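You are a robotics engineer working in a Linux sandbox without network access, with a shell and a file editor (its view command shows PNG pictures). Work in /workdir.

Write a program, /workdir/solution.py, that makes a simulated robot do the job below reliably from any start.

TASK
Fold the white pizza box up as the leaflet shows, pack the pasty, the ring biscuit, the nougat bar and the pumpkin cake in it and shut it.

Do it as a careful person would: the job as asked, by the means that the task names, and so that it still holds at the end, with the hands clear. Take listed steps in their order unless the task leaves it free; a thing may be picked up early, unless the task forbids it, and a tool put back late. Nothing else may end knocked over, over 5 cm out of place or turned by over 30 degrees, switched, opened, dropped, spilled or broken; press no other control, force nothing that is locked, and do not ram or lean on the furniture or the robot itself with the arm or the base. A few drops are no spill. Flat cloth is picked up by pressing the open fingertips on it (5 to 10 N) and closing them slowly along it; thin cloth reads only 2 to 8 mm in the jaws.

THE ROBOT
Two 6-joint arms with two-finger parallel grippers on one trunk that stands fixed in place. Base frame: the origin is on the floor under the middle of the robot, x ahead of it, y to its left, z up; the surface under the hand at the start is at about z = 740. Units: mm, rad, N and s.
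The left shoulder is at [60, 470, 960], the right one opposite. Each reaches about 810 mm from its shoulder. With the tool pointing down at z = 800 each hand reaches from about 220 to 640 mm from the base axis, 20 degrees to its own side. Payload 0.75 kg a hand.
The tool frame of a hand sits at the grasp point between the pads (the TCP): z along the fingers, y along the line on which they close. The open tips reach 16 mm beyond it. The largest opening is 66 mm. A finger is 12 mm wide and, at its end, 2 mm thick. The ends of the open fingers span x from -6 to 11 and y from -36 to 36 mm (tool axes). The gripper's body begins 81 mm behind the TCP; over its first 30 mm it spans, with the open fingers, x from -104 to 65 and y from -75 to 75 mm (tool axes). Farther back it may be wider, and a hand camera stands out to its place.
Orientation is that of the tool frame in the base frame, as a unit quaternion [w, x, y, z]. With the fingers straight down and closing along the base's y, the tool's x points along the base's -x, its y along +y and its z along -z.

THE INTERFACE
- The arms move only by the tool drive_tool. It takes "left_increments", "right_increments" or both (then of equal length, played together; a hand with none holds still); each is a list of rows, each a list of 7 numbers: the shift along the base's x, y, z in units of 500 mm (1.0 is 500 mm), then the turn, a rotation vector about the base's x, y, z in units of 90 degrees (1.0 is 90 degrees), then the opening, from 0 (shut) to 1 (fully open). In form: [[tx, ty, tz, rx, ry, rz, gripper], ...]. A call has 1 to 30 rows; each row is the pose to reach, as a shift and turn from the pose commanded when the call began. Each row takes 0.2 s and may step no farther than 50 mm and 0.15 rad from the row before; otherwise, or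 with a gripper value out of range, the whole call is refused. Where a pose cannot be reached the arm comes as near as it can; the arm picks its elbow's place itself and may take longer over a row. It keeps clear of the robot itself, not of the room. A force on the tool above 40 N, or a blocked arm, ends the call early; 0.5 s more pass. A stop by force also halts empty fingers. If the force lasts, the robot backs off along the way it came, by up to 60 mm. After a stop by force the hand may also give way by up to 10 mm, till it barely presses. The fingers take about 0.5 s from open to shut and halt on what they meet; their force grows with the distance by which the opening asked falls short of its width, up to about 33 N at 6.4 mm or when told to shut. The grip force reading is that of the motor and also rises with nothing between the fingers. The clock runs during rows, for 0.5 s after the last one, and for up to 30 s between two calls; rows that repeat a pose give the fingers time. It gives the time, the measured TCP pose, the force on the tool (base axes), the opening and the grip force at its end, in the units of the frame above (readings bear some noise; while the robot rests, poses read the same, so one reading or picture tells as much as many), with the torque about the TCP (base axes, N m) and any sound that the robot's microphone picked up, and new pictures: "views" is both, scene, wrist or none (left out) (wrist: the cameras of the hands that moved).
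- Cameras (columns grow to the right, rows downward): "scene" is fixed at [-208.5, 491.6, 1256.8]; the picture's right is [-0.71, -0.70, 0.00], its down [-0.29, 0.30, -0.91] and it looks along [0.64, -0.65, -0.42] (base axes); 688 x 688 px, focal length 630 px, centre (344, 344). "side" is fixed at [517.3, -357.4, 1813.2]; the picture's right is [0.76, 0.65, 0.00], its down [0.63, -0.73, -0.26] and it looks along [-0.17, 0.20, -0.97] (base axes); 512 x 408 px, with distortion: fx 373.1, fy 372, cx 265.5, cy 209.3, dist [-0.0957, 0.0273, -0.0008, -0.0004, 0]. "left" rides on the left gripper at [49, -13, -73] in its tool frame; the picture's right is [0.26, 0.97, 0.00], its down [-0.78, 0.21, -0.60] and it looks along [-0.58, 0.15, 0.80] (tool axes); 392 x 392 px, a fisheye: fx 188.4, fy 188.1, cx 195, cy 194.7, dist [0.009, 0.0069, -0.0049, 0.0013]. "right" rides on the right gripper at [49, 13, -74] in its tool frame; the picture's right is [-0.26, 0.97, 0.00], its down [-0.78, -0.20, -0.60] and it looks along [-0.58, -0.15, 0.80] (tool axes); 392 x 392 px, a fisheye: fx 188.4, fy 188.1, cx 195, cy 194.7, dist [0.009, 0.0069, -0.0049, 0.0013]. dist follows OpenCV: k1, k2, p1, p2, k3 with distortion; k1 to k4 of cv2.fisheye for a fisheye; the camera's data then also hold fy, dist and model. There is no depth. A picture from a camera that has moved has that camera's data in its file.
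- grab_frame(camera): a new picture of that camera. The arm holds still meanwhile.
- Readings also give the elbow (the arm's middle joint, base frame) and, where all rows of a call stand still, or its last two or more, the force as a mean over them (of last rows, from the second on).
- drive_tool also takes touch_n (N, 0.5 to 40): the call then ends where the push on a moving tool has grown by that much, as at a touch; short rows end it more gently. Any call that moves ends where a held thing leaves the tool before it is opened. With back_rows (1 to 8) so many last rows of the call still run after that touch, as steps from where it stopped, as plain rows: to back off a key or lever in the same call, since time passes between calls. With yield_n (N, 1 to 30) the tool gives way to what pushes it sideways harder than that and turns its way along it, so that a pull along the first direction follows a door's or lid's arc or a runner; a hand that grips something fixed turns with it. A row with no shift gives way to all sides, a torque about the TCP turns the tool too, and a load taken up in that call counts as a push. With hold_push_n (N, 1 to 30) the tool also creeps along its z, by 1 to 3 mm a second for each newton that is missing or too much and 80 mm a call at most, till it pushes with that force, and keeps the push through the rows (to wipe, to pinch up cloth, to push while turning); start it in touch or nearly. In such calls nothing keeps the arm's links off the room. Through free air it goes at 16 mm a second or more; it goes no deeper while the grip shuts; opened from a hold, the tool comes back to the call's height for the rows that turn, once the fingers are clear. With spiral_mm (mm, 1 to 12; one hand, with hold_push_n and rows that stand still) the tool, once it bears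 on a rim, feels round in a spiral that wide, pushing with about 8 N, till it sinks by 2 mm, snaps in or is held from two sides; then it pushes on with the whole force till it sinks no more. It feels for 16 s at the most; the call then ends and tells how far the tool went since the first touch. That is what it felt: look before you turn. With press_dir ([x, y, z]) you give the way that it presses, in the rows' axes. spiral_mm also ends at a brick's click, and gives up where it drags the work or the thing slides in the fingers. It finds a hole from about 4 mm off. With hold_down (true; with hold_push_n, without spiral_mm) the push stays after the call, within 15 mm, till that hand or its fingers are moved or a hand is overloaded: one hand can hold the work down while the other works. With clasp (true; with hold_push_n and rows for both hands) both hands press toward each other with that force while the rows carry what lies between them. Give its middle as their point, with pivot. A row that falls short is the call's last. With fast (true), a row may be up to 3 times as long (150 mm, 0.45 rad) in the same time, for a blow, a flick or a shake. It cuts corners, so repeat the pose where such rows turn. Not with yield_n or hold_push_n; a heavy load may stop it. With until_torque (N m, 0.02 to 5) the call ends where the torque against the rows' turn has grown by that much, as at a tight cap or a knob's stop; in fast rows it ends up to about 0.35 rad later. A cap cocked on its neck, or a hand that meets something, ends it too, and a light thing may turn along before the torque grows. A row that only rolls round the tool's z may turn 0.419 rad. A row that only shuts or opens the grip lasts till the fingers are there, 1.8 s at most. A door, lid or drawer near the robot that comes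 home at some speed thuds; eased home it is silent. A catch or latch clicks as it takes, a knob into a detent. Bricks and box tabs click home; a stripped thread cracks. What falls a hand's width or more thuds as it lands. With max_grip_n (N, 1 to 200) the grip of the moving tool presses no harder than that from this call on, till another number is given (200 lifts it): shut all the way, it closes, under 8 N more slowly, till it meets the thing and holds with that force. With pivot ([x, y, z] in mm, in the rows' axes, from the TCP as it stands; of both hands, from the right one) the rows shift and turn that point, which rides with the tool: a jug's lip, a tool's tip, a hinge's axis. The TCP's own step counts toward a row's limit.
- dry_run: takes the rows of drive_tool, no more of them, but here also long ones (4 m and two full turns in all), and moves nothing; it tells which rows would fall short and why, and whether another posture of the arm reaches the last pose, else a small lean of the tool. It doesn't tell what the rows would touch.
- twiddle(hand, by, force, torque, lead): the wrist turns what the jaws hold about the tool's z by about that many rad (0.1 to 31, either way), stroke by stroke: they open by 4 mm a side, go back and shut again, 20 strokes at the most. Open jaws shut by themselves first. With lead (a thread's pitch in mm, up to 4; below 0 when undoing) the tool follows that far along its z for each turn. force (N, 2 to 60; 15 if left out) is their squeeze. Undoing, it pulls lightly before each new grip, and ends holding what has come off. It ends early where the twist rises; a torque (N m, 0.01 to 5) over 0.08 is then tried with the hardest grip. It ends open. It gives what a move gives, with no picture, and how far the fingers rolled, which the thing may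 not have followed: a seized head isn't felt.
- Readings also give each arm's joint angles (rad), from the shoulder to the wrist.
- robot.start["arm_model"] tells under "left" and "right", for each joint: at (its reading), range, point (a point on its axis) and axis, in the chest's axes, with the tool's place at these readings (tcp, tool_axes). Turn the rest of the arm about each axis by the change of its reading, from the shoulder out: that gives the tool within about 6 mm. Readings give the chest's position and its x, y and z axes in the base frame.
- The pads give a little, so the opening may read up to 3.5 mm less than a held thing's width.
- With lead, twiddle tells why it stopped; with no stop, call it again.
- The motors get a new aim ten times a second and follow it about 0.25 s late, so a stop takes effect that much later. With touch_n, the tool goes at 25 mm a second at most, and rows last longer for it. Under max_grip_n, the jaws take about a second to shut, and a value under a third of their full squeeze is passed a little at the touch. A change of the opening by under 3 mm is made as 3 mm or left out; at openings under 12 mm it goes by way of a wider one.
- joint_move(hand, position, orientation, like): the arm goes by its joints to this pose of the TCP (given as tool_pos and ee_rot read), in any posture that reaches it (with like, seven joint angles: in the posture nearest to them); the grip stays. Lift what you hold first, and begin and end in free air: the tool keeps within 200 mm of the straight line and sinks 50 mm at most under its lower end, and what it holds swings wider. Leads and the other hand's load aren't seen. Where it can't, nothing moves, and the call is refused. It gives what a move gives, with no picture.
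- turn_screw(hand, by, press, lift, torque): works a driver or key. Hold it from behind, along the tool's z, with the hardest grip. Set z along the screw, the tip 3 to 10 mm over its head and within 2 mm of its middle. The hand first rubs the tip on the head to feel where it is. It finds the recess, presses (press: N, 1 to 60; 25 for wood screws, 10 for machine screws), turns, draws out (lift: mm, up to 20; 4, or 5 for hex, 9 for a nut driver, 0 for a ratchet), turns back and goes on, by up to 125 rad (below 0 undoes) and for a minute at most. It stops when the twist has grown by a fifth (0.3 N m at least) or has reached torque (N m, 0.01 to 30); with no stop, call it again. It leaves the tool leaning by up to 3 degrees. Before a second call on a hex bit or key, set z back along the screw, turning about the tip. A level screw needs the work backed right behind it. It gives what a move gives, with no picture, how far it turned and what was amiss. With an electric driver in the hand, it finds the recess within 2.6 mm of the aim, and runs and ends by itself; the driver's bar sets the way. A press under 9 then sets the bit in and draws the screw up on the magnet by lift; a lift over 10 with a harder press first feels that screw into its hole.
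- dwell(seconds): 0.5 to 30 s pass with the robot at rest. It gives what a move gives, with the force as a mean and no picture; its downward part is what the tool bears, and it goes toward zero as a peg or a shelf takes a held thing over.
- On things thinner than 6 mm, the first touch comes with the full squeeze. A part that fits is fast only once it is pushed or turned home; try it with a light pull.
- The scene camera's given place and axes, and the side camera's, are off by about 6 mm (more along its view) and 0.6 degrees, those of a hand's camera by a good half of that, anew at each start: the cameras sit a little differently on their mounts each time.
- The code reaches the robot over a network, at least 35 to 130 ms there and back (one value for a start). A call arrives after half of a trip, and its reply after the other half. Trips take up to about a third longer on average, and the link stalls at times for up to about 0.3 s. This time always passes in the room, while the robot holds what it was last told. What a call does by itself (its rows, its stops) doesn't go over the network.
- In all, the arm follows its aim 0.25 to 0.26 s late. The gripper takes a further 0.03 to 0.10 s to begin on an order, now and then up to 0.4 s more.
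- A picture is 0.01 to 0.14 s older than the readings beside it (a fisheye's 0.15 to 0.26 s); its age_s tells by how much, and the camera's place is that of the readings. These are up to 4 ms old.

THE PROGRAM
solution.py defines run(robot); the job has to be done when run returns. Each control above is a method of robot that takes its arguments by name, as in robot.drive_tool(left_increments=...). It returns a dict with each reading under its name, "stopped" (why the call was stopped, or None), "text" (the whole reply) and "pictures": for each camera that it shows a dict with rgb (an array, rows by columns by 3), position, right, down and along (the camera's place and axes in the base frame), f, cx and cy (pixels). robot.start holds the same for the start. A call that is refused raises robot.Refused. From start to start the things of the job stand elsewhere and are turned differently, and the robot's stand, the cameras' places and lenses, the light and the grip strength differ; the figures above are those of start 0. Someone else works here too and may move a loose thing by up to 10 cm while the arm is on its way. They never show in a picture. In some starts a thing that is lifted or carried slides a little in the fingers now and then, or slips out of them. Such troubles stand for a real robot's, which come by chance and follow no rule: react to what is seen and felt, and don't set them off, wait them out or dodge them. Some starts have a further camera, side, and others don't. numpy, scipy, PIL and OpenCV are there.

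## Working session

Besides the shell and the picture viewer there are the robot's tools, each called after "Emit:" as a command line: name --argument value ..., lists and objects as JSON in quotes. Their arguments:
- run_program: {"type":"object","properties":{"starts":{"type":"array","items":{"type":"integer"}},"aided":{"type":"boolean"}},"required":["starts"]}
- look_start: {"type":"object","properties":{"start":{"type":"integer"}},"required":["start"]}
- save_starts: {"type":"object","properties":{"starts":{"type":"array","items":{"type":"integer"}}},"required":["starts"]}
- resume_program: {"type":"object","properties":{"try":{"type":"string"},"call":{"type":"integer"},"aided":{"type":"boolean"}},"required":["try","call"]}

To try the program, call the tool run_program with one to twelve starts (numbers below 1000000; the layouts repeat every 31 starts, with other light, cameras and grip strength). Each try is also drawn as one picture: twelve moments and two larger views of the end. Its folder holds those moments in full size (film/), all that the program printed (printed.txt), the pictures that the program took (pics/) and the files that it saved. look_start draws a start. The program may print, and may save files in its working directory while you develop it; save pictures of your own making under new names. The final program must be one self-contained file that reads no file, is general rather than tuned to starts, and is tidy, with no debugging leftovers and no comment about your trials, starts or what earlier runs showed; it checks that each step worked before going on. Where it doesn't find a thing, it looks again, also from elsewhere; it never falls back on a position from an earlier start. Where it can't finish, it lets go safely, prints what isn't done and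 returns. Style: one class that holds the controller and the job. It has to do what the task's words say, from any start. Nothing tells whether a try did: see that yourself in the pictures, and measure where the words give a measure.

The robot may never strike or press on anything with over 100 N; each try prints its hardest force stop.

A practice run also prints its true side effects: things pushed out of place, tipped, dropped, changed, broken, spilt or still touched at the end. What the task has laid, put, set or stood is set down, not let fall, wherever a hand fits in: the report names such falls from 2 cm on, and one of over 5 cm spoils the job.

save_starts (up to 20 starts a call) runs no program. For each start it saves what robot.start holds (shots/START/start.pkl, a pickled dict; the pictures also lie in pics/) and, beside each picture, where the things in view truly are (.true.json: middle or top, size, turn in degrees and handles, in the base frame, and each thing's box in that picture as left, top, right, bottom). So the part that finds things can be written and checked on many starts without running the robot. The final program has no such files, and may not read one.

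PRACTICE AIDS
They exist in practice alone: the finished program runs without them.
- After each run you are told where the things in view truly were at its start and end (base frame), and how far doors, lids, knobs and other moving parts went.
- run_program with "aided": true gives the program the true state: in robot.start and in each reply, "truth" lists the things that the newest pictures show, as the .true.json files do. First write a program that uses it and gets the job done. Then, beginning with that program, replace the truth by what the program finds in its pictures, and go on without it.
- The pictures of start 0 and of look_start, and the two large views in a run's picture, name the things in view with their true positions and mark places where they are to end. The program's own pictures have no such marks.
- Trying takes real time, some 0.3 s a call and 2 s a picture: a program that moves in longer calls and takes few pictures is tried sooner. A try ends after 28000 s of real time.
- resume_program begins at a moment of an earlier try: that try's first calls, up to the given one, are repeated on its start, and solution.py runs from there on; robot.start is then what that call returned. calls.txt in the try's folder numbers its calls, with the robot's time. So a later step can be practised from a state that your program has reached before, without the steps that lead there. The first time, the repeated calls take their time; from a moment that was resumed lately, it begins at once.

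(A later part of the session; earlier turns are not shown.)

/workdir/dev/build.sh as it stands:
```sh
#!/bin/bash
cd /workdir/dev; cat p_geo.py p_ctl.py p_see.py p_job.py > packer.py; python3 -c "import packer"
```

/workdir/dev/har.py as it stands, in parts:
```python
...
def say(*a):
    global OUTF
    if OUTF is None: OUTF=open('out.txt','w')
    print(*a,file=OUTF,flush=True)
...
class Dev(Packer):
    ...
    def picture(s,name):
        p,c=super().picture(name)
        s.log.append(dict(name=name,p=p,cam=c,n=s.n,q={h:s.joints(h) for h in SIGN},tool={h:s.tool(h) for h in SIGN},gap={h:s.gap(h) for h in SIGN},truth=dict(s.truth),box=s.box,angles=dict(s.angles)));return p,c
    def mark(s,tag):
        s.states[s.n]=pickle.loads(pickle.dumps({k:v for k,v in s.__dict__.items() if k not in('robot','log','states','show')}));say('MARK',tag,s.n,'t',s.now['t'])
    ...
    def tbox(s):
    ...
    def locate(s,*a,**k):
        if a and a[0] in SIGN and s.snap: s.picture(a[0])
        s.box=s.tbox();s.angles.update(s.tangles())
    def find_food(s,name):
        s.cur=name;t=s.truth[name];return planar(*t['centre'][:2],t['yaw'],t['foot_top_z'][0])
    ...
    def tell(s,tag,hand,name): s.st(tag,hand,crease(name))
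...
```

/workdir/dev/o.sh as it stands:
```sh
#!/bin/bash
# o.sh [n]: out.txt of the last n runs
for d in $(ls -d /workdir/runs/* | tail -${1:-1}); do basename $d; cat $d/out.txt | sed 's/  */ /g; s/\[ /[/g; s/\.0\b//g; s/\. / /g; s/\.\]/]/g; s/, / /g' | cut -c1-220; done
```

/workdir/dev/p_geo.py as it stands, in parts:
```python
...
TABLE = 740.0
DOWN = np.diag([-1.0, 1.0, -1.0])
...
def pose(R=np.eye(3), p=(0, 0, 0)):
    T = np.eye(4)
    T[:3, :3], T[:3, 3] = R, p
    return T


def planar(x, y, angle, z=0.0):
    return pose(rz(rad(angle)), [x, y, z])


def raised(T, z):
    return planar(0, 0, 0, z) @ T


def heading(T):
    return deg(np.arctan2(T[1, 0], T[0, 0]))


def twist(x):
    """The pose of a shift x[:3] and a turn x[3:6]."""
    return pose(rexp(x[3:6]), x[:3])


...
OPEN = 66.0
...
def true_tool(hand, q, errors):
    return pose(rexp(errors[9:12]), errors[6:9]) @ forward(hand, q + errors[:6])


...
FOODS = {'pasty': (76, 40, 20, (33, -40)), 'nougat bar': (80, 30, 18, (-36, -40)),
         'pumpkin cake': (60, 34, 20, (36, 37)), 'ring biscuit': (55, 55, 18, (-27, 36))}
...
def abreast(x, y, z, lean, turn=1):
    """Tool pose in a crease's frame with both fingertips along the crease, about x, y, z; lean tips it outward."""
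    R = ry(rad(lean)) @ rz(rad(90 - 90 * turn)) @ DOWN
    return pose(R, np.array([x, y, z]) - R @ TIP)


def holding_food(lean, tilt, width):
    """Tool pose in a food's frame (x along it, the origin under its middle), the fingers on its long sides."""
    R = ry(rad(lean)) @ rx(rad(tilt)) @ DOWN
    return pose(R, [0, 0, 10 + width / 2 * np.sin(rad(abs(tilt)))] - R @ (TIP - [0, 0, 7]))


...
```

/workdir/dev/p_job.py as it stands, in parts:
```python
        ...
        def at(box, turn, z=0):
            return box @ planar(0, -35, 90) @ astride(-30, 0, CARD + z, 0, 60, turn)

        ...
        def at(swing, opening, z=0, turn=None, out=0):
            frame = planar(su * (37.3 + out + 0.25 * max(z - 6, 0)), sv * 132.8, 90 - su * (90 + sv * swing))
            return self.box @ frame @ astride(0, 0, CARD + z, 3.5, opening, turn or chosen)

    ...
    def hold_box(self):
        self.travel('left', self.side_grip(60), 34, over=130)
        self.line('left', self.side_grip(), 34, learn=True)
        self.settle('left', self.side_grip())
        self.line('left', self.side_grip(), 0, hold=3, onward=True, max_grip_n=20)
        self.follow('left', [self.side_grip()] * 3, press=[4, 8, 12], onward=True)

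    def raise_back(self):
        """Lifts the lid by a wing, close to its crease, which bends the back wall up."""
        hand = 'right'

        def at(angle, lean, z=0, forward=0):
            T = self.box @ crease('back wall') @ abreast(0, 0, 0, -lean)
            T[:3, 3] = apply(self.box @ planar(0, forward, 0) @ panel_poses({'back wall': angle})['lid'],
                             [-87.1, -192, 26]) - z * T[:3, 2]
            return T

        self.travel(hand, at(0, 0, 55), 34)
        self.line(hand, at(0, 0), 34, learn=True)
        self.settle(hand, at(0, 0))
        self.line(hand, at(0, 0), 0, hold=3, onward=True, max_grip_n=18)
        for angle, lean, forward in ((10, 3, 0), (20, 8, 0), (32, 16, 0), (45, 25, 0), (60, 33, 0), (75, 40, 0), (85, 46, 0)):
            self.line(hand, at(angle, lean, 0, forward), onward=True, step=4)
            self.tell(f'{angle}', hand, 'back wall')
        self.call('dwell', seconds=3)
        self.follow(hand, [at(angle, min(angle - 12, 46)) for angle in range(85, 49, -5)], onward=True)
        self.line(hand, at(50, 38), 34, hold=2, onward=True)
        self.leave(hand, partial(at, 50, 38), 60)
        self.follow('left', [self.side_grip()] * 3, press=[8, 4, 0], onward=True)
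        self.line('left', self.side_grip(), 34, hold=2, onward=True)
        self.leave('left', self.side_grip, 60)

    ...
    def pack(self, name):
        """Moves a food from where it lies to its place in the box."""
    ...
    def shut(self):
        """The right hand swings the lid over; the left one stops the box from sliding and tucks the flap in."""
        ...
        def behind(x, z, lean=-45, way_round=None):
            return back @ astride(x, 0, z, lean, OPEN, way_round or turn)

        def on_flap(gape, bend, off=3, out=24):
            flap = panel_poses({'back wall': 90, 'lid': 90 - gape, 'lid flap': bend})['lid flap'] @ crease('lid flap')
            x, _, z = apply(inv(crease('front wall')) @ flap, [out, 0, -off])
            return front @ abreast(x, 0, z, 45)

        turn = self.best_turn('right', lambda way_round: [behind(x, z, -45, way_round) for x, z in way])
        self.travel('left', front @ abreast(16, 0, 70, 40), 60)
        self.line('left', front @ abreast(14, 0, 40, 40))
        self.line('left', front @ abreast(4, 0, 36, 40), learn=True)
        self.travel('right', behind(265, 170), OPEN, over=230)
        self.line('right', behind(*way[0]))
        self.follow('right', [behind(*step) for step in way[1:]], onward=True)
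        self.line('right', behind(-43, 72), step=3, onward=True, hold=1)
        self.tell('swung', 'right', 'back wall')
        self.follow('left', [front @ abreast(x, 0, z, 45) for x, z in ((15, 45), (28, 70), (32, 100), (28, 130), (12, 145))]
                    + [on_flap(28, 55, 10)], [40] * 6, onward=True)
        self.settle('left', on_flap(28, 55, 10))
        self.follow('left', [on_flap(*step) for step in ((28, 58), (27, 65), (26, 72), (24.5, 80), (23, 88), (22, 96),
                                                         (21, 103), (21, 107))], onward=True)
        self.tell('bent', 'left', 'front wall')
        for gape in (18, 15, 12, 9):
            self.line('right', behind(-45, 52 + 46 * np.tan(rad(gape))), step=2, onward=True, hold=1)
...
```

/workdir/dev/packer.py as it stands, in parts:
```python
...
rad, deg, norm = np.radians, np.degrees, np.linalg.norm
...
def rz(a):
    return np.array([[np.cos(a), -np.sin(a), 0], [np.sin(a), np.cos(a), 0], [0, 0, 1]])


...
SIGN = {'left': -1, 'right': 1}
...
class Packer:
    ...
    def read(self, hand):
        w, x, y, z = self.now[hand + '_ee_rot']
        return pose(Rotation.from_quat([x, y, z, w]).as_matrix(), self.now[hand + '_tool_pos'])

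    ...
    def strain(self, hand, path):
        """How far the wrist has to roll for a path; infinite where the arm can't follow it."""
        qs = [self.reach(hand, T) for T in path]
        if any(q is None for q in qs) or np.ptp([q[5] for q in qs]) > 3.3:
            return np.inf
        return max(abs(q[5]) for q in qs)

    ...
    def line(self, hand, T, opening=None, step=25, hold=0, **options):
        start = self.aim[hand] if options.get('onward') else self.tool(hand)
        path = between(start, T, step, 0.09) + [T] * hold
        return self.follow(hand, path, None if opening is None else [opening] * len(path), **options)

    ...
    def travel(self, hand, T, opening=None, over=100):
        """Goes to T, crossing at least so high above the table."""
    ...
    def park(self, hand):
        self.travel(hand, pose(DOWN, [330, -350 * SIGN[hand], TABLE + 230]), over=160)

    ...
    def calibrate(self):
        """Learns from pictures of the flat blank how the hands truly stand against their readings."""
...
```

Emit:
resume_program --try "083_start1" --call 439 --aided true

```text
start 1: the program ran to its end; ended at 921 s after 9 calls; force stops 1, the hardest at 40 N; side effects: none; picture: runs/088_start1/film.png
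truly, at the start (base frame, mm): white pizza box middle [369.0, -197.0, 741.0], turned 172.0 degrees; pasty middle [497.0, 80.0, 754.0], turned -160.0 degrees; white pizza box inside top [369.0, -199.0, 742.0], turned 172.0 degrees; ring biscuit middle [487.0, 157.0, 753.0], turned -164.0 degrees; nougat bar middle [452.0, 218.0, 753.0], turned -167.0 degrees; pumpkin cake middle [446.0, 276.0, 754.0], turned -162.0 degrees; white pizza box front wall middle [385.0, -77.0, 741.0], turned to -0.0 degrees (shut 90.0, open 0.0); white pizza box wall top middle [389.0, -49.0, 741.0], turned to -0.0 degrees (shut 90.0, open 0.0); white pizza box right front ear middle [270.0, -61.0, 741.0], turned to -0.0 degrees (shut 90.0, open 0.0); white pizza box inner wall middle [393.0, -22.0, 741.0], turned to 0.0 degrees (shut 90.0, open 0.0); baking sheet middle [470.0, 175.0, 744.0], turned -164.0 degrees; white pizza box right side middle [253.0, -181.0, 741.0], turned to 0.0 degrees (shut 90.0, open 0.0); white pizza box left front ear middle [501.0, -92.0, 741.0], turned to -0.0 degrees (shut 90.0, open 0.0); white pizza box left side middle [484.0, -213.0, 741.0], turned to 0.0 degrees (shut 90.0, open 0.0); white pizza box back wall middle [352.0, -317.0, 741.0], turned to -0.0 degrees (shut 90.0, open 0.0); white pizza box right back ear middle [237.0, -301.0, 741.0], turned to 0.0 degrees (shut 90.0, open 0.0)
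truly, at the end (base frame, mm): white pizza box middle [321.0, -106.0, 741.0], turned -172.0 degrees; pasty middle [497.0, 80.0, 754.0], turned -160.0 degrees; white pizza box inside top [322.0, -108.0, 743.0], turned -172.0 degrees; ring biscuit middle [487.0, 157.0, 753.0], turned -164.0 degrees; nougat bar middle [452.0, 218.0, 753.0], turned -167.0 degrees; pumpkin cake middle [446.0, 276.0, 754.0], turned -162.0 degrees; white pizza box wall top middle [308.0, -14.0, 792.0], turned to 87.9 degrees (shut 90.0, open 0.0); white pizza box inner wall middle [309.0, -18.0, 767.0], turned to 91.3 degrees (shut 90.0, open 0.0); white pizza box front wall middle [308.0, -11.0, 767.0], turned to 89.5 degrees (shut 90.0, open 0.0); white pizza box right front ear middle [247.0, -23.0, 767.0], turned to 89.6 degrees (shut 90.0, open 0.0); white pizza box left side middle [412.0, -94.0, 767.0], turned to 89.0 degrees (shut 90.0, open 0.0); white pizza box right side middle [231.0, -119.0, 767.0], turned to 89.0 degrees (shut 90.0, open 0.0); white pizza box left back ear middle [397.0, -184.0, 767.0], turned to 101.4 degrees (shut 90.0, open 0.0); white pizza box right back ear middle [270.0, -202.0, 767.0], turned to 101.2 degrees (shut 90.0, open 0.0); white pizza box back wall middle [338.0, -226.0, 741.0], turned to -0.1 degrees (shut 90.0, open 0.0); baking sheet middle [470.0, 175.0, 744.0], turned -164.0 degrees
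truly, parts that move: white pizza box front wall turns from 90 (shut) to 0 (open) degrees: -0 at the start, -0 to 89.5 on the way, 89.5 at the end; white pizza box wall top turns from 90 (shut) to 0 (open) degrees: -0 at the start, -0 to 87.9 on the way, 87.9 at the end; white pizza box right front ear turns from 90 (shut) to 0 (open) degrees: -0 at the start, -0 to 89.6 on the way, 89.6 at the end; white pizza box inner wall turns from 90 (shut) to 0 (open) degrees: 0 at the start, 0 to 92.9 on the way, 91.3 at the end; white pizza box right side turns from 90 (shut) to 0 (open) degrees: 0 at the start, 0 to 89 on the way, 89 at the end; white pizza box left front ear turns from 90 (shut) to 0 (open) degrees: -0 at the start, -0 to -0 on the way, -0 at the end; white pizza box left side turns from 90 (shut) to 0 (open) degrees: 0 at the start, 0 to 89 on the way, 89 at the end; white pizza box back wall turns from 90 (shut) to 0 (open) degrees: -0 at the start, -0.1 to -0 on the way, -0.1 at the end
```

```bash
cd /workdir; dev/o.sh
```

```text
088_start1
{'pasty': ([497 80 754] -160) 'ring biscuit': ([487 157 753] -164) 'nougat bar': ([452 218 753] -167) 'pumpkin cake': ([446 276 754] -162) 'baking sheet': ([470 175 744] -164) 'box leaflet': ([629 -269 873] -93)}
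[321.4 -106.4] 8.036188580370116
MARK carried 446 t 916.7
STOP 447 stopped in row 19 (left hand): the force on the tool passed its limit at 40 N (the readings are from after the stop) (hand on the other arm); the commanded pose is now the measured one
^^^^^^^^^^^^^^^^^^^^^^^^^^^^^^^^^^^^^^^^^^^^^^^^^^^
 like=list(self.now[hand + '_joint angles']))
 ^^^^^^^^^^^^^^^^^^^^^^^^^^^^^^^^^^^^^^^^^^^^
 File "/workdir/dev/har.py" line 23 in call
 r=super().call(control,**k);s.n+=1
 File "/workdir/dev/packer.py" line 504 in call
 reply = getattr(self.robot control)(**arguments)
 ~~~~~~~~~~~~^^
Refused: it found no way there; nothing moved
```

```bash
cd /workdir; python3 - <<'E'
s=open('dev/p_job.py').read()
s=s.replace("""        self.travel(hand, at(0, 0, 55), 34)
        self.line(hand, at(0, 0), 34, learn=True)
""","""        self.travel(hand, at(0, 0, 55), 34)
        self.hold_box()
        self.line(hand, at(0, 0), 34, learn=True)
""")
s=s.replace("""        self.travel('left', front @ abreast(16, 0, 70, 40), 60)
        self.line('left', front @ abreast(14, 0, 40, 40))
        self.line('left', front @ abreast(4, 0, 36, 40), learn=True)
        self.travel('right', behind(265, 170), OPEN, over=230)
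""","""        self.travel('right', behind(265, 170), OPEN, over=230)
        self.travel('left', front @ abreast(16, 0, 70, 40), 60)
        self.line('left', front @ abreast(14, 0, 40, 40))
        self.line('left', front @ abreast(4, 0, 36, 40), learn=True)
""")
open('dev/p_job.py','w').write(s)
E
dev/build.sh
cat > solution.py <<'E'
import sys; sys.path.insert(0,'/workdir/dev')
from har import *
@main
def run(robot):
    c=Dev(robot,('088_start1',446));c.show=('P','L','K','Rw','Lw');c.locate()
    c.raise_back();c.travel('right',pose(DOWN,[380,-450,TABLE+260]),over=230);c.locate('left');c.tell('raised','left','front wall');c.mark('raised')
    for n in FOODS: c.pack(n);c.mark(n)
    c.locate('left');c.shut();c.picture('left');c.tell('end','right','back wall');c.mark('end')
E
```

```text
(no output)
```

Emit:
resume_program --try "088_start1" --call 446 --aided true

```text
start 1: the program ran to its end; ended at 1133 s after 105 calls; force stops 0; side effects: none; picture: runs/089_start1/film.png
truly, at the start (base frame, mm): white pizza box middle [369.0, -197.0, 741.0], turned 172.0 degrees; pasty middle [497.0, 80.0, 754.0], turned -160.0 degrees; white pizza box inside top [369.0, -199.0, 742.0], turned 172.0 degrees; ring biscuit middle [487.0, 157.0, 753.0], turned -164.0 degrees; nougat bar middle [452.0, 218.0, 753.0], turned -167.0 degrees; pumpkin cake middle [446.0, 276.0, 754.0], turned -162.0 degrees; white pizza box front wall middle [385.0, -77.0, 741.0], turned to -0.0 degrees (shut 90.0, open 0.0); white pizza box wall top middle [389.0, -49.0, 741.0], turned to -0.0 degrees (shut 90.0, open 0.0); white pizza box right front ear middle [270.0, -61.0, 741.0], turned to -0.0 degrees (shut 90.0, open 0.0); white pizza box inner wall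 middle [393.0, -22.0, 741.0], turned to 0.0 degrees (shut 90.0, open 0.0); baking sheet middle [470.0, 175.0, 744.0], turned -164.0 degrees; white pizza box right side middle [253.0, -181.0, 741.0], turned to 0.0 degrees (shut 90.0, open 0.0); white pizza box left front ear middle [501.0, -92.0, 741.0], turned to -0.0 degrees (shut 90.0, open 0.0); white pizza box left side middle [484.0, -213.0, 741.0], turned to 0.0 degrees (shut 90.0, open 0.0); white pizza box back wall middle [352.0, -317.0, 741.0], turned to -0.0 degrees (shut 90.0, open 0.0); white pizza box right back ear middle [237.0, -301.0, 741.0], turned to 0.0 degrees (shut 90.0, open 0.0)
truly, at the end (base frame, mm): white pizza box middle [310.0, -90.0, 741.0], turned -169.0 degrees; pasty middle [357.0, -118.0, 753.0], turned 97.0 degrees; white pizza box inside top [310.0, -92.0, 742.0], turned -169.0 degrees; ring biscuit middle [289.0, -50.0, 751.0], turned 161.0 degrees; nougat bar middle [290.0, -127.0, 751.0], turned -83.0 degrees; pumpkin cake middle [352.0, -41.0, 752.0], turned 97.0 degrees; white pizza box wall top middle [292.0, 1.0, 792.0], turned to 87.9 degrees (shut 90.0, open 0.0); white pizza box front wall middle [291.0, 4.0, 767.0], turned to 89.4 degrees (shut 90.0, open 0.0); white pizza box inner wall middle [292.0, -2.0, 767.0], turned to 91.3 degrees (shut 90.0, open 0.0); white pizza box right front ear middle [231.0, -11.0, 767.0], turned to 89.6 degrees (shut 90.0, open 0.0); white pizza box left back ear middle [390.0, -163.0, 767.0], turned to 101.3 degrees (shut 90.0, open 0.0); white pizza box right back ear middle [264.0, -189.0, 767.0], turned to 101.0 degrees (shut 90.0, open 0.0); white pizza box back wall middle [334.0, -209.0, 741.0], turned to -0.0 degrees (shut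 90.0, open 0.0); white pizza box right side middle [220.0, -108.0, 767.0], turned to 89.1 degrees (shut 90.0, open 0.0); white pizza box left side middle [400.0, -72.0, 767.0], turned to 89.0 degrees (shut 90.0, open 0.0); white pizza box lid middle [357.0, -322.0, 753.0], turned to 7.2 degrees (shut 90.0, open 0.0)
truly, parts that move: white pizza box front wall turns from 90 (shut) to 0 (open) degrees: -0 at the start, -0 to 89.5 on the way, 89.4 at the end; white pizza box wall top turns from 90 (shut) to 0 (open) degrees: -0 at the start, -0 to 87.9 on the way, 87.9 at the end; white pizza box right front ear turns from 90 (shut) to 0 (open) degrees: -0 at the start, -0 to 89.6 on the way, 89.6 at the end; white pizza box inner wall turns from 90 (shut) to 0 (open) degrees: 0 at the start, 0 to 92.9 on the way, 91.3 at the end; white pizza box right side turns from 90 (shut) to 0 (open) degrees: 0 at the start, 0 to 89.1 on the way, 89.1 at the end; white pizza box left front ear turns from 90 (shut) to 0 (open) degrees: -0 at the start, -0 to 89.6 on the way, 89.6 at the end; white pizza box left side turns from 90 (shut) to 0 (open) degrees: 0 at the start, 0 to 89.1 on the way, 89 at the end; white pizza box back wall turns from 90 (shut) to 0 (open) degrees: -0 at the start, -1.3 to 12.3 on the way, -0 at the end
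```

```bash
cd /workdir; dev/o.sh
```

```text
089_start1
TEXT 448 left hand out of reach approached as far as the arm can: row 22 (row 22: the arm would meet the robot's body; short by 16 mm and 0 rad)
TEXT 449 left hand out of reach approached as far as the arm can: row 2 (row 2: the arm would meet the robot's body; short by 19 mm and 0 rad)
TEXT 450 left hand out of reach approached as far as the arm can: row 1 (row 1: the arm would meet the robot's body; short by 7 mm and 0 rad)
TEXT 451 left hand out of reach approached as far as the arm can: row 1 (row 1: the arm would meet the robot's body; short by 8 mm and 0 rad)
TEXT 452 left hand out of reach approached as far as the arm can: row 1 (row 1: the arm would meet the robot's body; short by 6 mm and 0 rad)
TEXT 454 left hand out of reach approached as far as the arm can: row 3 (row 3: the arm would meet the robot's body; short by 11 mm and 0.017 rad)
10 [93.9 -85.9 26.2] [93.9 -87.5 26.2] g 1.6 16.2 F [-0 -0 -2] K0 L0 Lw95 Rw88 P66 box [322.4 -100.6] 8
20 [92 -86.6 41.5] [92 -88.2 41.5] g 1.6 16.6 F [1 1 -1] K2 L2 Lw95 Rw88 P66 box [322.3 -94.3] 8
32 [88.4 -86.3 55.8] [88.4 -87.9 55.8] g 1.6 17.2 F [-1 -2 0] K4 L5 Lw95 Rw90 P66 box [320.9 -87.9] 8
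45 [83.6 -86.6 71.3] [83.6 -88.2 71.3] g 1.6 16.9 F [-1 -2 -2] K7 L9 Lw95 Rw90 P66 box [320.4 -77.4] 8
60 [78.5 -85.8 82.8] [78.5 -87.4 82.8] g 1.6 16.9 F [-2 -3 -0] K10 L12 Lw95? Rw89 P66 box [318.9 -61.3] 7
75 [74.1 -86.9 86.8] [74.1 -88.5 86.8] g 1.6 16.3 F [1 2 1] K12 L18 Lw95? Rw89 P66 box [316.6 -41.3] 7
85 [71.1 -86.5 85.9] [71.1 -88.1 85.9] g 1.6 16.8 F [-1 -1 1] K12 L24 Lw95? Rw89 P66 box [315.4 -30 ] 7
raised [-32.2 78.3 143.2] [-32 112.2 143.6] g 33.9 0 F [-1 1 -1] K-1 L6? Lw95 Rw90? P65 box [318.4 -79.2] 8
MARK raised 473 t 975.3
pasty down tip [499.5 80.8 745.2] lean 21 g 57.9 0 F [-1 2 -1] [497 80 754] -160 0 inbox [199.3 132.3 14 ]
gripped tip [499.4 81.1 745.2] lean 21 g 32.6 8.2 F [2 -3 0] [496 80 754] -160 0 inbox [198.3 132.5 14 ]
over tip [356.6 -120.1 809.5] lean 22 g 33.3 4.3 F [3 -4 1] [356 -117 818] 98 1 inbox [31.9 -42.7 78 ]
low tip [357.8 -118.3 743.4] lean 21 g 33.3 3.9 F [4 -8 2] [357 -115 753] 98 0 inbox [33.1 -40.9 13 ]
left tip [356.9 -117.4 807.5] lean 21 g 41.3 0 F [-0 0 -1] [355 -114 753] 98 0 inbox [31.3 -39.6 13 ]
MARK pasty 490 t 1012.2
nougat bar down tip [449 216.3 745 ] lean 16 g 48.3 0 F [-2 0 0] [452 218 753] -167 0 inbox [174.3 275.3 13 ]
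gripped tip [450 217 744.6] lean 16 g 24.3 7 F [2 -1 -1] [452 218 753] -168 0 inbox [174.3 275.3 13 ]
over tip [289.1 -127.3 803.9] lean 16 g 25 4.5 F [3 -6 1] [288 -125 812] -82 0 inbox [-36.6 -41 72 ]
low tip [289.1 -126.1 744 ] lean 16 g 25 4.9 F [0 -1 0] [289 -124 753] -82 0 inbox [-35.4 -40.2 13 ]
left tip [289.8 -127.3 811 ] lean 17 g 33 0.1 F [2 -6 -0] [289 -124 751] -82 0 inbox [-35.4 -40.2 11 ]
MARK nougat bar 502 t 1036.9
pumpkin cake down tip [446.6 275 747.1] lean 0 g 52.2 0.1 F [-1 0 -1] [446 276 754] -162 0 inbox [176.6 333.6 14 ]
gripped tip [449 274.1 747.3] lean 0 g 29.8 3 F [1 -0 -1] [448 274 754] -162 0 inbox [178.3 331.3 14 ]
over tip [349.4 -39.5 806.9] lean 0 g 29.8 2.8 F [1 -2 -0] [349 -37 814] 98 1 inbox [36.3 37.4 74 ]
low tip [350.9 -39.8 747.3] lean 1 g 29.8 2.1 F [-5 9 -0] [350 -38 754] 98 0 inbox [37.1 36.3 14 ]
left tip [350.4 -40 810.6] lean 1 g 37.8 0 F [-1 0 -1] [351 -38 752] 98 0 inbox [38.1 36.2 12 ]
MARK pumpkin cake 514 t 1061.2
ring biscuit down tip [486 157.2 747.3] lean 0 g 65.9 0 F [-1 1 1] [487 157 753] -164 0 inbox [200.3 210 13 ]
gripped tip [487.5 156 747.5] lean 0 g 47.4 2.7 F [0 -2 1] [487 156 753] -164 0 inbox [200.2 209 13 ]
over tip [286.1 -51 804.6] lean 0 g 47.7 1.4 F [0 -3 -1] [286 -50 811] 159 0 inbox [-27.9 33.5 71 ]
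low tip [287.7 -47.3 744 ] lean 0 g 47 2.3 F [2 -4 -0] [287 -47 753] 161 0 inbox [-26.5 36.3 13 ]
left tip [285.7 -48.2 808.3] lean 0 g 55 0.1 F [1 -0 -1] [287 -47 751] 161 0 inbox [-26.5 36.3 11 ]
MARK ring biscuit 527 t 1083.5
swung [-46.3 0.7 70.2] [0.2 0.6 24 ] g 65.6 0.1 F [-0 -0 0] K-0 L7 Lw95 Rw90? P65? box [309.8 -89.9] 11
bent [-12.4 19.7 94.4] [-12.1 -19.7 94.6] g 39.4 0.1 F [0 -1 0] K-0 L7 Lw95 Rw90? P65? box [310 -90.3] 11
18 [-8.6 20.9 85.6] [-8.3 -18.5 85.5] g 39.4 0 F [1 -1 -0] K-0 L7 Lw95 Rw90? P65? box [310 -90.3] 11
15 [-5.2 20.9 74.9] [-5 -18.5 74.8] g 39.4 0 F [-1 1 1] K-0 L7 Lw95 Rw90? P65? box [310 -90.3] 11
12 [-4.9 20.8 65.3] [-4.6 -18.6 65.2] g 39.4 0.1 F [-0 1 -0] K-0 L7 Lw95 Rw90? P65? box [310 -90.3] 11
9 [-4.8 21 65.2] [-4.5 -18.4 65.1] g 39.4 0 F [0 1 -1] K-0 L7 Lw95 Rw90? P65? box [310 -90.3] 11
pressed [-57.3 -2.7 44.3] [-0.1 -2.7 12.2] g 65.6 0.1 F [1 -1 2] K-0 L7 Lw95 Rw90? P65? box [310 -90.3] 11
end [1.5 2.3 173.8] [58.5 2.6 141.2] g 65.6 0.1 F [-1 0 -1] K-0 L7 Lw95 Rw90? P65? box [310 -90.3] 11
MARK end 551 t 1133.3
```

```bash
cd /workdir
cat > solution.py <<'E'
import sys; sys.path.insert(0,'/workdir/dev')
from har import *
@main
def run(robot):
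    c=Dev(robot);c.calibrate();c.mark('calibrated');B=c.tbox();say(c.box[:2,3],round(heading(c.box),1),'true',B[:2,3],round(heading(B),1))
    for e in c.log:
        if e['name'] in SIGN:
            h=e['name'];e['cam']=true_tool(h,e['q'][h],c.errors[h])@c.mount[h]@twist(c.errors[h][12:])
    c.log[0]['box']=c.box
    for x,y,a in((330,140,0),(470,200,0),(440,120,-60)):
        c.travel('left',pose(rz(rad(a))@DOWN,[x,y,TABLE+220]));c.picture('left')
    for n,(l,w,_,_) in FOODS.items():
        F=c.find_food(n)
        for tilt,lean,a in product((0,6,-6,12,-12),(0,10,-10,16,-16,21,-21,26,-26,30,-30),(0,180)):
            T=F@planar(0,0,a)@holding_food(lean,tilt,w)
            if np.isfinite(c.strain('left',[T,raised(T,62)])):
                c.travel('left',raised(T,50),min(w+18,66));c.picture('left');break
        else: say(n,'too far')
    c.park('left');c.mark('seen')
E
```

```text
(no output)
```

Emit:
run_program --starts '[0,3,7,11,13,17,20,23,24,27,29,30]' --aided true

```text
start 0: the program ran to its end; ended at 145 s after 63 calls; force stops 0; side effects: none; picture: runs/090_start0/film.png
truly, at the start (base frame, mm): white pizza box middle [334.0, -266.0, 741.0], turned 175.0 degrees; pasty middle [455.0, 237.0, 754.0], turned -5.0 degrees; white pizza box inside top [334.0, -267.0, 742.0], turned 175.0 degrees; ring biscuit middle [432.0, 163.0, 753.0], turned -9.0 degrees; nougat bar middle [439.0, 93.0, 753.0], turned -12.0 degrees; pumpkin cake middle [421.0, 37.0, 754.0], turned -7.0 degrees; white pizza box front wall middle [344.0, -145.0, 741.0], turned to -0.0 degrees (shut 90.0, open 0.0); white pizza box wall top middle [346.0, -117.0, 741.0], turned to -0.0 degrees (shut 90.0, open 0.0); white pizza box left front ear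 middle [460.0, -154.0, 741.0], turned to -0.0 degrees (shut 90.0, open 0.0); white pizza box inner wall middle [349.0, -90.0, 741.0], turned to 0.0 degrees (shut 90.0, open 0.0); white pizza box left side middle [450.0, -276.0, 741.0], turned to 0.0 degrees (shut 90.0, open 0.0); white pizza box right front ear middle [228.0, -135.0, 741.0], turned to -0.0 degrees (shut 90.0, open 0.0); white pizza box right side middle [218.0, -256.0, 741.0], turned to 0.0 degrees (shut 90.0, open 0.0); box leaflet middle [637.0, -279.0, 873.0], turned -80.0 degrees; white pizza box back wall middle [324.0, -386.0, 741.0], turned to -0.0 degrees (shut 90.0, open 0.0); white pizza box left back ear middle [440.0, -396.0, 741.0], turned to 0.0 degrees (shut 90.0, open 0.0)
truly, at the end (base frame, mm): white pizza box middle [334.0, -266.0, 741.0], turned 175.0 degrees; pasty middle [455.0, 237.0, 754.0], turned -5.0 degrees; white pizza box inside top [334.0, -267.0, 742.0], turned 175.0 degrees; ring biscuit middle [432.0, 163.0, 753.0], turned -9.0 degrees; nougat bar middle [439.0, 93.0, 753.0], turned -12.0 degrees; pumpkin cake middle [421.0, 37.0, 754.0], turned -7.0 degrees; white pizza box back wall middle [324.0, -386.0, 741.0], turned to -0.0 degrees (shut 90.0, open 0.0); white pizza box right back ear middle [208.0, -376.0, 741.0], turned to 0.0 degrees (shut 90.0, open 0.0); white pizza box left back ear middle [440.0, -396.0, 741.0], turned to 0.0 degrees (shut 90.0, open 0.0); white pizza box right side middle [218.0, -256.0, 741.0], turned to 0.0 degrees (shut 90.0, open 0.0); white pizza box left side middle [450.0, -276.0, 741.0], turned to 0.0 degrees (shut 90.0, open 0.0); white pizza box lid middle [314.0, -502.0, 741.0], turned to 0.0 degrees (shut 90.0, open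 0.0); white pizza box right lid wing middle [207.0, -497.0, 741.0], turned to 0.0 degrees (shut 90.0, open 0.0); white pizza box left lid wing middle [421.0, -515.0, 741.0], turned to 0.0 degrees (shut 90.0, open 0.0); white pizza box front wall middle [344.0, -145.0, 741.0], turned to -0.0 degrees (shut 90.0, open 0.0); white pizza box wall top middle [346.0, -117.0, 741.0], turned to -0.0 degrees (shut 90.0, open 0.0)
truly, parts that move: white pizza box front wall turns from 90 (shut) to 0 (open) degrees: -0 at the start, -0 to -0 on the way, -0 at the end; white pizza box wall top turns from 90 (shut) to 0 (open) degrees: -0 at the start, -0 to -0 on the way, -0 at the end; white pizza box left front ear turns from 90 (shut) to 0 (open) degrees: -0 at the start, -0 to -0 on the way, -0 at the end; white pizza box inner wall turns from 90 (shut) to 0 (open) degrees: 0 at the start, 0 to 0 on the way, 0 at the end; white pizza box left side turns from 90 (shut) to 0 (open) degrees: 0 at the start, 0 to 0 on the way, 0 at the end; white pizza box right front ear turns from 90 (shut) to 0 (open) degrees: -0 at the start, -0 to -0 on the way, -0 at the end; white pizza box right side turns from 90 (shut) to 0 (open) degrees: 0 at the start, 0 to 0 on the way, 0 at the end; white pizza box back wall turns from 90 (shut) to 0 (open) degrees: -0 at the start, -0 to -0 on the way, -0 at the end

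start 3: the program ran to its end; ended at 153 s after 64 calls; force stops 0; side effects: none; picture: runs/090_start3/film.png
truly, at the start (base frame, mm): white pizza box middle [464.0, -303.0, 741.0], turned -160.0 degrees; pasty middle [627.0, 122.0, 754.0], turned -61.0 degrees; white pizza box inside top [465.0, -304.0, 742.0], turned -160.0 degrees; ring biscuit middle [553.0, 101.0, 753.0], turned -65.0 degrees; nougat bar middle [499.0, 56.0, 753.0], turned -68.0 degrees; pumpkin cake middle [442.0, 40.0, 754.0], turned -63.0 degrees; white pizza box right side middle [355.0, -343.0, 741.0], turned to 0.0 degrees (shut 90.0, open 0.0); white pizza box right front ear middle [313.0, -229.0, 741.0], turned to -0.0 degrees (shut 90.0, open 0.0); white pizza box front wall middle [422.0, -189.0, 741.0], turned to -0.0 degrees (shut 90.0, open 0.0); white pizza box wall top middle [413.0, -163.0, 741.0], turned to -0.0 degrees (shut 90.0, open 0.0); white pizza box right back ear middle [397.0, -456.0, 741.0], turned to 0.0 degrees (shut 90.0, open 0.0); white pizza box inner wall middle [403.0, -137.0, 741.0], turned to 0.0 degrees (shut 90.0, open 0.0); white pizza box back wall middle [506.0, -416.0, 741.0], turned to -0.0 degrees (shut 90.0, open 0.0); white pizza box left side middle [574.0, -262.0, 741.0], turned to 0.0 degrees (shut 90.0, open 0.0); white pizza box left front ear middle [531.0, -148.0, 741.0], turned to -0.0 degrees (shut 90.0, open 0.0); white pizza box left back ear middle [615.0, -375.0, 741.0], turned to 0.0 degrees (shut 90.0, open 0.0)
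truly, at the end (base frame, mm): white pizza box middle [464.0, -303.0, 741.0], turned -160.0 degrees; pasty middle [627.0, 122.0, 754.0], turned -61.0 degrees; white pizza box inside top [465.0, -304.0, 742.0], turned -160.0 degrees; ring biscuit middle [553.0, 101.0, 753.0], turned -65.0 degrees; nougat bar middle [499.0, 56.0, 753.0], turned -68.0 degrees; pumpkin cake middle [442.0, 40.0, 754.0], turned -63.0 degrees; white pizza box right side middle [355.0, -343.0, 741.0], turned to 0.0 degrees (shut 90.0, open 0.0); white pizza box right front ear middle [313.0, -229.0, 741.0], turned to -0.0 degrees (shut 90.0, open 0.0); white pizza box right back ear middle [397.0, -456.0, 741.0], turned to 0.0 degrees (shut 90.0, open 0.0); white pizza box front wall middle [422.0, -189.0, 741.0], turned to -0.0 degrees (shut 90.0, open 0.0); white pizza box back wall middle [506.0, -416.0, 741.0], turned to -0.0 degrees (shut 90.0, open 0.0); white pizza box wall top middle [413.0, -163.0, 741.0], turned to -0.0 degrees (shut 90.0, open 0.0); white pizza box inner wall middle [403.0, -137.0, 741.0], turned to 0.0 degrees (shut 90.0, open 0.0); white pizza box right lid wing middle [447.0, -566.0, 741.0], turned to 0.0 degrees (shut 90.0, open 0.0); white pizza box left side middle [574.0, -262.0, 741.0], turned to 0.0 degrees (shut 90.0, open 0.0); white pizza box lid middle [547.0, -525.0, 741.0], turned to 0.0 degrees (shut 90.0, open 0.0)
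truly, parts that move: white pizza box right side turns from 90 (shut) to 0 (open) degrees: 0 at the start, 0 to 0 on the way, 0 at the end; white pizza box right front ear turns from 90 (shut) to 0 (open) degrees: -0 at the start, -0 to -0 on the way, -0 at the end; white pizza box front wall turns from 90 (shut) to 0 (open) degrees: -0 at the start, -0 to -0 on the way, -0 at the end; white pizza box wall top turns from 90 (shut) to 0 (open) degrees: -0 at the start, -0 to -0 on the way, -0 at the end; white pizza box right back ear turns from 90 (shut) to 0 (open) degrees: 0 at the start, 0 to 0 on the way, 0 at the end; white pizza box inner wall turns from 90 (shut) to 0 (open) degrees: 0 at the start, 0 to 0 on the way, 0 at the end; white pizza box back wall turns from 90 (shut) to 0 (open) degrees: -0 at the start, -0 to -0 on the way, -0 at the end; white pizza box left side turns from 90 (shut) to 0 (open) degrees: 0 at the start, 0 to 0 on the way, 0 at the end

start 7: the program ran to its end; ended at 148 s after 63 calls; force stops 0; side effects: none; picture: runs/090_start7/film.png
truly, at the start (base frame, mm): white pizza box middle [332.0, -183.0, 741.0], turned 167.0 degrees; pasty middle [558.0, 190.0, 754.0], turned 9.0 degrees; white pizza box inside top [332.0, -185.0, 742.0], turned 167.0 degrees; ring biscuit middle [552.0, 112.0, 753.0], turned 5.0 degrees; nougat bar middle [576.0, 46.0, 753.0], turned 2.0 degrees; pumpkin cake middle [571.0, -12.0, 754.0], turned 7.0 degrees; white pizza box right side middle [219.0, -157.0, 741.0], turned to -0.0 degrees (shut 90.0, open 0.0); white pizza box front wall middle [359.0, -65.0, 741.0], turned to -0.0 degrees (shut 90.0, open 0.0); white pizza box wall top middle [365.0, -38.0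, 741.0], turned to -0.0 degrees (shut 90.0, open 0.0); white pizza box right front ear middle [246.0, -38.0, 741.0], turned to -0.0 degrees (shut 90.0, open 0.0); white pizza box back wall middle [305.0, -301.0, 741.0], turned to -0.0 degrees (shut 90.0, open 0.0); white pizza box left side middle [446.0, -209.0, 741.0], turned to 0.0 degrees (shut 90.0, open 0.0); white pizza box inner wall middle [372.0, -11.0, 741.0], turned to -0.0 degrees (shut 90.0, open 0.0); white pizza box right back ear middle [192.0, -275.0, 741.0], turned to 0.0 degrees (shut 90.0, open 0.0); white pizza box left front ear middle [473.0, -90.0, 741.0], turned to -0.0 degrees (shut 90.0, open 0.0); white pizza box left back ear middle [419.0, -326.0, 741.0], turned to 0.0 degrees (shut 90.0, open 0.0)
truly, at the end (base frame, mm): white pizza box middle [332.0, -183.0, 741.0], turned 167.0 degrees; pasty middle [558.0, 190.0, 754.0], turned 9.0 degrees; white pizza box inside top [332.0, -185.0, 742.0], turned 167.0 degrees; ring biscuit middle [552.0, 112.0, 753.0], turned 5.0 degrees; nougat bar middle [576.0, 46.0, 753.0], turned 2.0 degrees; pumpkin cake middle [571.0, -12.0, 754.0], turned 7.0 degrees; white pizza box back wall middle [305.0, -301.0, 741.0], turned to -0.0 degrees (shut 90.0, open 0.0); white pizza box lid middle [279.0, -415.0, 741.0], turned to 0.0 degrees (shut 90.0, open 0.0); white pizza box left back ear middle [419.0, -326.0, 741.0], turned to 0.0 degrees (shut 90.0, open 0.0); white pizza box left lid wing middle [383.0, -442.0, 741.0], turned to 0.0 degrees (shut 90.0, open 0.0); white pizza box right back ear middle [192.0, -275.0, 741.0], turned to 0.0 degrees (shut 90.0, open 0.0); white pizza box right lid wing middle [174.0, -394.0, 741.0], turned to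 0.0 degrees (shut 90.0, open 0.0); white pizza box lid flap middle [255.0, -524.0, 741.0], turned to 0.0 degrees (shut 90.0, open 0.0); white pizza box left side middle [446.0, -209.0, 741.0], turned to 0.0 degrees (shut 90.0, open 0.0); white pizza box right side middle [219.0, -157.0, 741.0], turned to -0.0 degrees (shut 90.0, open 0.0); white pizza box front wall middle [359.0, -65.0, 741.0], turned to -0.0 degrees (shut 90.0, open 0.0)
truly, parts that move: white pizza box right side turns from 90 (shut) to 0 (open) degrees: -0 at the start, -0 to -0 on the way, -0 at the end; white pizza box front wall turns from 90 (shut) to 0 (open) degrees: -0 at the start, -0 to -0 on the way, -0 at the end; white pizza box wall top turns from 90 (shut) to 0 (open) degrees: -0 at the start, -0 to -0 on the way, -0 at the end; white pizza box right front ear turns from 90 (shut) to 0 (open) degrees: -0 at the start, -0 to -0 on the way, -0 at the end; white pizza box back wall turns from 90 (shut) to 0 (open) degrees: -0 at the start, -0 to -0 on the way, -0 at the end; white pizza box left side turns from 90 (shut) to 0 (open) degrees: 0 at the start, 0 to 0 on the way, 0 at the end; white pizza box inner wall turns from 90 (shut) to 0 (open) degrees: -0 at the start, -0 to -0 on the way, -0 at the end; white pizza box right back ear turns from 90 (shut) to 0 (open) degrees: 0 at the start, 0 to 0 on the way, 0 at the end

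start 11: the program ran to its end; ended at 154 s after 65 calls; force stops 0; side effects: none; picture: runs/090_start11/film.png
truly, at the start (base frame, mm): white pizza box middle [346.0, -313.0, 741.0], turned -161.0 degrees; pasty middle [348.0, 168.0, 754.0], turned 47.0 degrees; white pizza box inside top [347.0, -314.0, 742.0], turned -161.0 degrees; ring biscuit middle [392.0, 104.0, 753.0], turned 43.0 degrees; nougat bar middle [451.0, 67.0, 753.0], turned 40.0 degrees; pumpkin cake middle [484.0, 17.0, 754.0], turned 45.0 degrees; white pizza box left front ear middle [416.0, -159.0, 741.0], turned to -0.0 degrees (shut 90.0, open 0.0); white pizza box front wall middle [307.0, -199.0, 741.0], turned to -0.0 degrees (shut 90.0, open 0.0); white pizza box wall top middle [297.0, -172.0, 741.0], turned to -0.0 degrees (shut 90.0, open 0.0); white pizza box inner wall middle [288.0, -146.0, 741.0], turned to 0.0 degrees (shut 90.0, open 0.0); white pizza box left side middle [456.0, -275.0, 741.0], turned to 0.0 degrees (shut 90.0, open 0.0); white pizza box right front ear middle [196.0, -236.0, 741.0], turned to -0.0 degrees (shut 90.0, open 0.0); white pizza box right side middle [236.0, -351.0, 741.0], turned to 0.0 degrees (shut 90.0, open 0.0); baking sheet middle [416.0, 96.0, 744.0], turned 43.0 degrees; white pizza box left back ear middle [496.0, -388.0, 741.0], turned to 0.0 degrees (shut 90.0, open 0.0); white pizza box back wall middle [386.0, -427.0, 741.0], turned to -0.0 degrees (shut 90.0, open 0.0)
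truly, at the end (base frame, mm): white pizza box middle [346.0, -313.0, 741.0], turned -161.0 degrees; pasty middle [348.0, 168.0, 754.0], turned 47.0 degrees; white pizza box inside top [347.0, -314.0, 742.0], turned -161.0 degrees; ring biscuit middle [392.0, 104.0, 753.0], turned 43.0 degrees; nougat bar middle [451.0, 67.0, 753.0], turned 40.0 degrees; pumpkin cake middle [484.0, 17.0, 754.0], turned 45.0 degrees; white pizza box back wall middle [386.0, -427.0, 741.0], turned to -0.0 degrees (shut 90.0, open 0.0); white pizza box right side middle [236.0, -351.0, 741.0], turned to 0.0 degrees (shut 90.0, open 0.0); white pizza box right back ear middle [276.0, -465.0, 741.0], turned to 0.0 degrees (shut 90.0, open 0.0); white pizza box left side middle [456.0, -275.0, 741.0], turned to 0.0 degrees (shut 90.0, open 0.0); white pizza box front wall middle [307.0, -199.0, 741.0], turned to -0.0 degrees (shut 90.0, open 0.0); white pizza box left back ear middle [496.0, -388.0, 741.0], turned to 0.0 degrees (shut 90.0, open 0.0); white pizza box right front ear middle [196.0, -236.0, 741.0], turned to -0.0 degrees (shut 90.0, open 0.0); white pizza box wall top middle [297.0, -172.0, 741.0], turned to -0.0 degrees (shut 90.0, open 0.0); white pizza box lid middle [424.0, -537.0, 741.0], turned to 0.0 degrees (shut 90.0, open 0.0); white pizza box left front ear middle [416.0, -159.0, 741.0], turned to -0.0 degrees (shut 90.0, open 0.0)
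truly, parts that move: white pizza box left front ear turns from 90 (shut) to 0 (open) degrees: -0 at the start, -0 to -0 on the way, -0 at the end; white pizza box front wall turns from 90 (shut) to 0 (open) degrees: -0 at the start, -0 to -0 on the way, -0 at the end; white pizza box wall top turns from 90 (shut) to 0 (open) degrees: -0 at the start, -0 to -0 on the way, -0 at the end; white pizza box inner wall turns from 90 (shut) to 0 (open) degrees: 0 at the start, 0 to 0 on the way, 0 at the end; white pizza box left side turns from 90 (shut) to 0 (open) degrees: 0 at the start, 0 to 0 on the way, 0 at the end; white pizza box right front ear turns from 90 (shut) to 0 (open) degrees: -0 at the start, -0 to -0 on the way, -0 at the end; white pizza box right side turns from 90 (shut) to 0 (open) degrees: 0 at the start, 0 to 0 on the way, 0 at the end; white pizza box left back ear turns from 90 (shut) to 0 (open) degrees: 0 at the start, 0 to 0 on the way, 0 at the end

start 13: the program ran to its end; ended at 148 s after 62 calls; force stops 0; side effects: none; picture: runs/090_start13/film.png
truly, at the start (base frame, mm): white pizza box middle [500.0, -231.0, 741.0], turned -163.0 degrees; pasty middle [502.0, 205.0, 754.0], turned 94.0 degrees; white pizza box inside top [501.0, -232.0, 742.0], turned -163.0 degrees; ring biscuit middle [578.0, 193.0, 753.0], turned 90.0 degrees; nougat bar middle [646.0, 211.0, 753.0], turned 87.0 degrees; pumpkin cake middle [704.0, 201.0, 754.0], turned 92.0 degrees; white pizza box right front ear middle [354.0, -147.0, 741.0], turned to -0.0 degrees (shut 90.0, open 0.0); white pizza box inner wall middle [449.0, -61.0, 741.0], turned to 0.0 degrees (shut 90.0, open 0.0); white pizza box wall top middle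 [457.0, -88.0, 741.0], turned to -0.0 degrees (shut 90.0, open 0.0); white pizza box front wall middle [465.0, -115.0, 741.0], turned to -0.0 degrees (shut 90.0, open 0.0); white pizza box right side middle [388.0, -264.0, 741.0], turned to 0.0 degrees (shut 90.0, open 0.0); white pizza box left front ear middle [577.0, -81.0, 741.0], turned to -0.0 degrees (shut 90.0, open 0.0); white pizza box left side middle [612.0, -197.0, 741.0], turned to 0.0 degrees (shut 90.0, open 0.0); white pizza box right back ear middle [423.0, -379.0, 741.0], turned to 0.0 degrees (shut 90.0, open 0.0); white pizza box back wall middle [535.0, -347.0, 741.0], turned to -0.0 degrees (shut 90.0, open 0.0)
truly, at the end (base frame, mm): white pizza box middle [500.0, -231.0, 741.0], turned -163.0 degrees; pasty middle [502.0, 205.0, 754.0], turned 94.0 degrees; white pizza box inside top [501.0, -232.0, 742.0], turned -163.0 degrees; ring biscuit middle [578.0, 193.0, 753.0], turned 90.0 degrees; nougat bar middle [646.0, 211.0, 753.0], turned 87.0 degrees; pumpkin cake middle [704.0, 201.0, 754.0], turned 92.0 degrees; white pizza box right back ear middle [423.0, -379.0, 741.0], turned to 0.0 degrees (shut 90.0, open 0.0); white pizza box right side middle [388.0, -264.0, 741.0], turned to 0.0 degrees (shut 90.0, open 0.0); white pizza box right lid wing middle [466.0, -493.0, 741.0], turned to 0.0 degrees (shut 90.0, open 0.0); white pizza box back wall middle [535.0, -347.0, 741.0], turned to -0.0 degrees (shut 90.0, open 0.0); white pizza box right front ear middle [354.0, -147.0, 741.0], turned to -0.0 degrees (shut 90.0, open 0.0); white pizza box lid middle [568.0, -458.0, 741.0], turned to 0.0 degrees (shut 90.0, open 0.0); white pizza box front wall middle [465.0, -115.0, 741.0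], turned to -0.0 degrees (shut 90.0, open 0.0); baking sheet middle [600.0, 205.0, 744.0], turned 90.0 degrees; white pizza box wall top middle [457.0, -88.0, 741.0], turned to -0.0 degrees (shut 90.0, open 0.0); white pizza box inner wall middle [449.0, -61.0, 741.0], turned to 0.0 degrees (shut 90.0, open 0.0)
truly, parts that move: white pizza box right front ear turns from 90 (shut) to 0 (open) degrees: -0 at the start, -0 to -0 on the way, -0 at the end; white pizza box inner wall turns from 90 (shut) to 0 (open) degrees: 0 at the start, 0 to 0 on the way, 0 at the end; white pizza box wall top turns from 90 (shut) to 0 (open) degrees: -0 at the start, -0 to -0 on the way, -0 at the end; white pizza box front wall turns from 90 (shut) to 0 (open) degrees: -0 at the start, -0 to -0 on the way, -0 at the end; white pizza box right side turns from 90 (shut) to 0 (open) degrees: 0 at the start, 0 to 0 on the way, 0 at the end; white pizza box left front ear turns from 90 (shut) to 0 (open) degrees: -0 at the start, -0 to -0 on the way, -0 at the end; white pizza box left side turns from 90 (shut) to 0 (open) degrees: 0 at the start, 0 to 0 on the way, 0 at the end; white pizza box right back ear turns from 90 (shut) to 0 (open) degrees: 0 at the start, 0 to 0 on the way, 0 at the end

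start 17: the program ran to its end; ended at 145 s after 63 calls; force stops 0; side effects: none; picture: runs/090_start17/film.png
truly, at the start (base frame, mm): white pizza box middle [353.0, -249.0, 741.0], turned 173.0 degrees; pasty middle [558.0, 237.0, 754.0], turned -66.0 degrees; white pizza box inside top [353.0, -250.0, 742.0], turned 173.0 degrees; ring biscuit middle [482.0, 222.0, 753.0], turned -70.0 degrees; nougat bar middle [424.0, 182.0, 753.0], turned -73.0 degrees; pumpkin cake middle [366.0, 172.0, 754.0], turned -68.0 degrees; white pizza box right front ear middle [252.0, -114.0, 741.0], turned to -0.0 degrees (shut 90.0, open 0.0); baking sheet middle [465.0, 203.0, 744.0], turned -70.0 degrees; white pizza box wall top middle [371.0, -101.0, 741.0], turned to -0.0 degrees (shut 90.0, open 0.0); white pizza box front wall middle [368.0, -129.0, 741.0], turned to -0.0 degrees (shut 90.0, open 0.0); white pizza box inner wall middle [374.0, -73.0, 741.0], turned to 0.0 degrees (shut 90.0, open 0.0); white pizza box right side middle [237.0, -235.0, 741.0], turned to 0.0 degrees (shut 90.0, open 0.0); white pizza box left front ear middle [483.0, -142.0, 741.0], turned to -0.0 degrees (shut 90.0, open 0.0); white pizza box left side middle [469.0, -263.0, 741.0], turned to 0.0 degrees (shut 90.0, open 0.0); white pizza box right back ear middle [223.0, -355.0, 741.0], turned to 0.0 degrees (shut 90.0, open 0.0); box leaflet middle [616.0, -167.0, 873.0], turned -99.0 degrees
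truly, at the end (base frame, mm): white pizza box middle [353.0, -249.0, 741.0], turned 173.0 degrees; pasty middle [558.0, 237.0, 754.0], turned -66.0 degrees; white pizza box inside top [353.0, -250.0, 742.0], turned 173.0 degrees; ring biscuit middle [482.0, 222.0, 753.0], turned -70.0 degrees; nougat bar middle [424.0, 182.0, 753.0], turned -73.0 degrees; pumpkin cake middle [366.0, 172.0, 754.0], turned -68.0 degrees; white pizza box back wall middle [339.0, -369.0, 741.0], turned to -0.0 degrees (shut 90.0, open 0.0); white pizza box right back ear middle [223.0, -355.0, 741.0], turned to 0.0 degrees (shut 90.0, open 0.0); white pizza box left back ear middle [455.0, -382.0, 741.0], turned to 0.0 degrees (shut 90.0, open 0.0); white pizza box lid middle [325.0, -485.0, 741.0], turned to 0.0 degrees (shut 90.0, open 0.0); white pizza box right side middle [237.0, -235.0, 741.0], turned to 0.0 degrees (shut 90.0, open 0.0); white pizza box left side middle [469.0, -263.0, 741.0], turned to 0.0 degrees (shut 90.0, open 0.0); white pizza box right lid wing middle [218.0, -476.0, 741.0], turned to 0.0 degrees (shut 90.0, open 0.0); white pizza box left lid wing middle [431.0, -501.0, 741.0], turned to 0.0 degrees (shut 90.0, open 0.0); baking sheet middle [465.0, 203.0, 744.0], turned -70.0 degrees; white pizza box front wall middle [368.0, -129.0, 741.0], turned to -0.0 degrees (shut 90.0, open 0.0)
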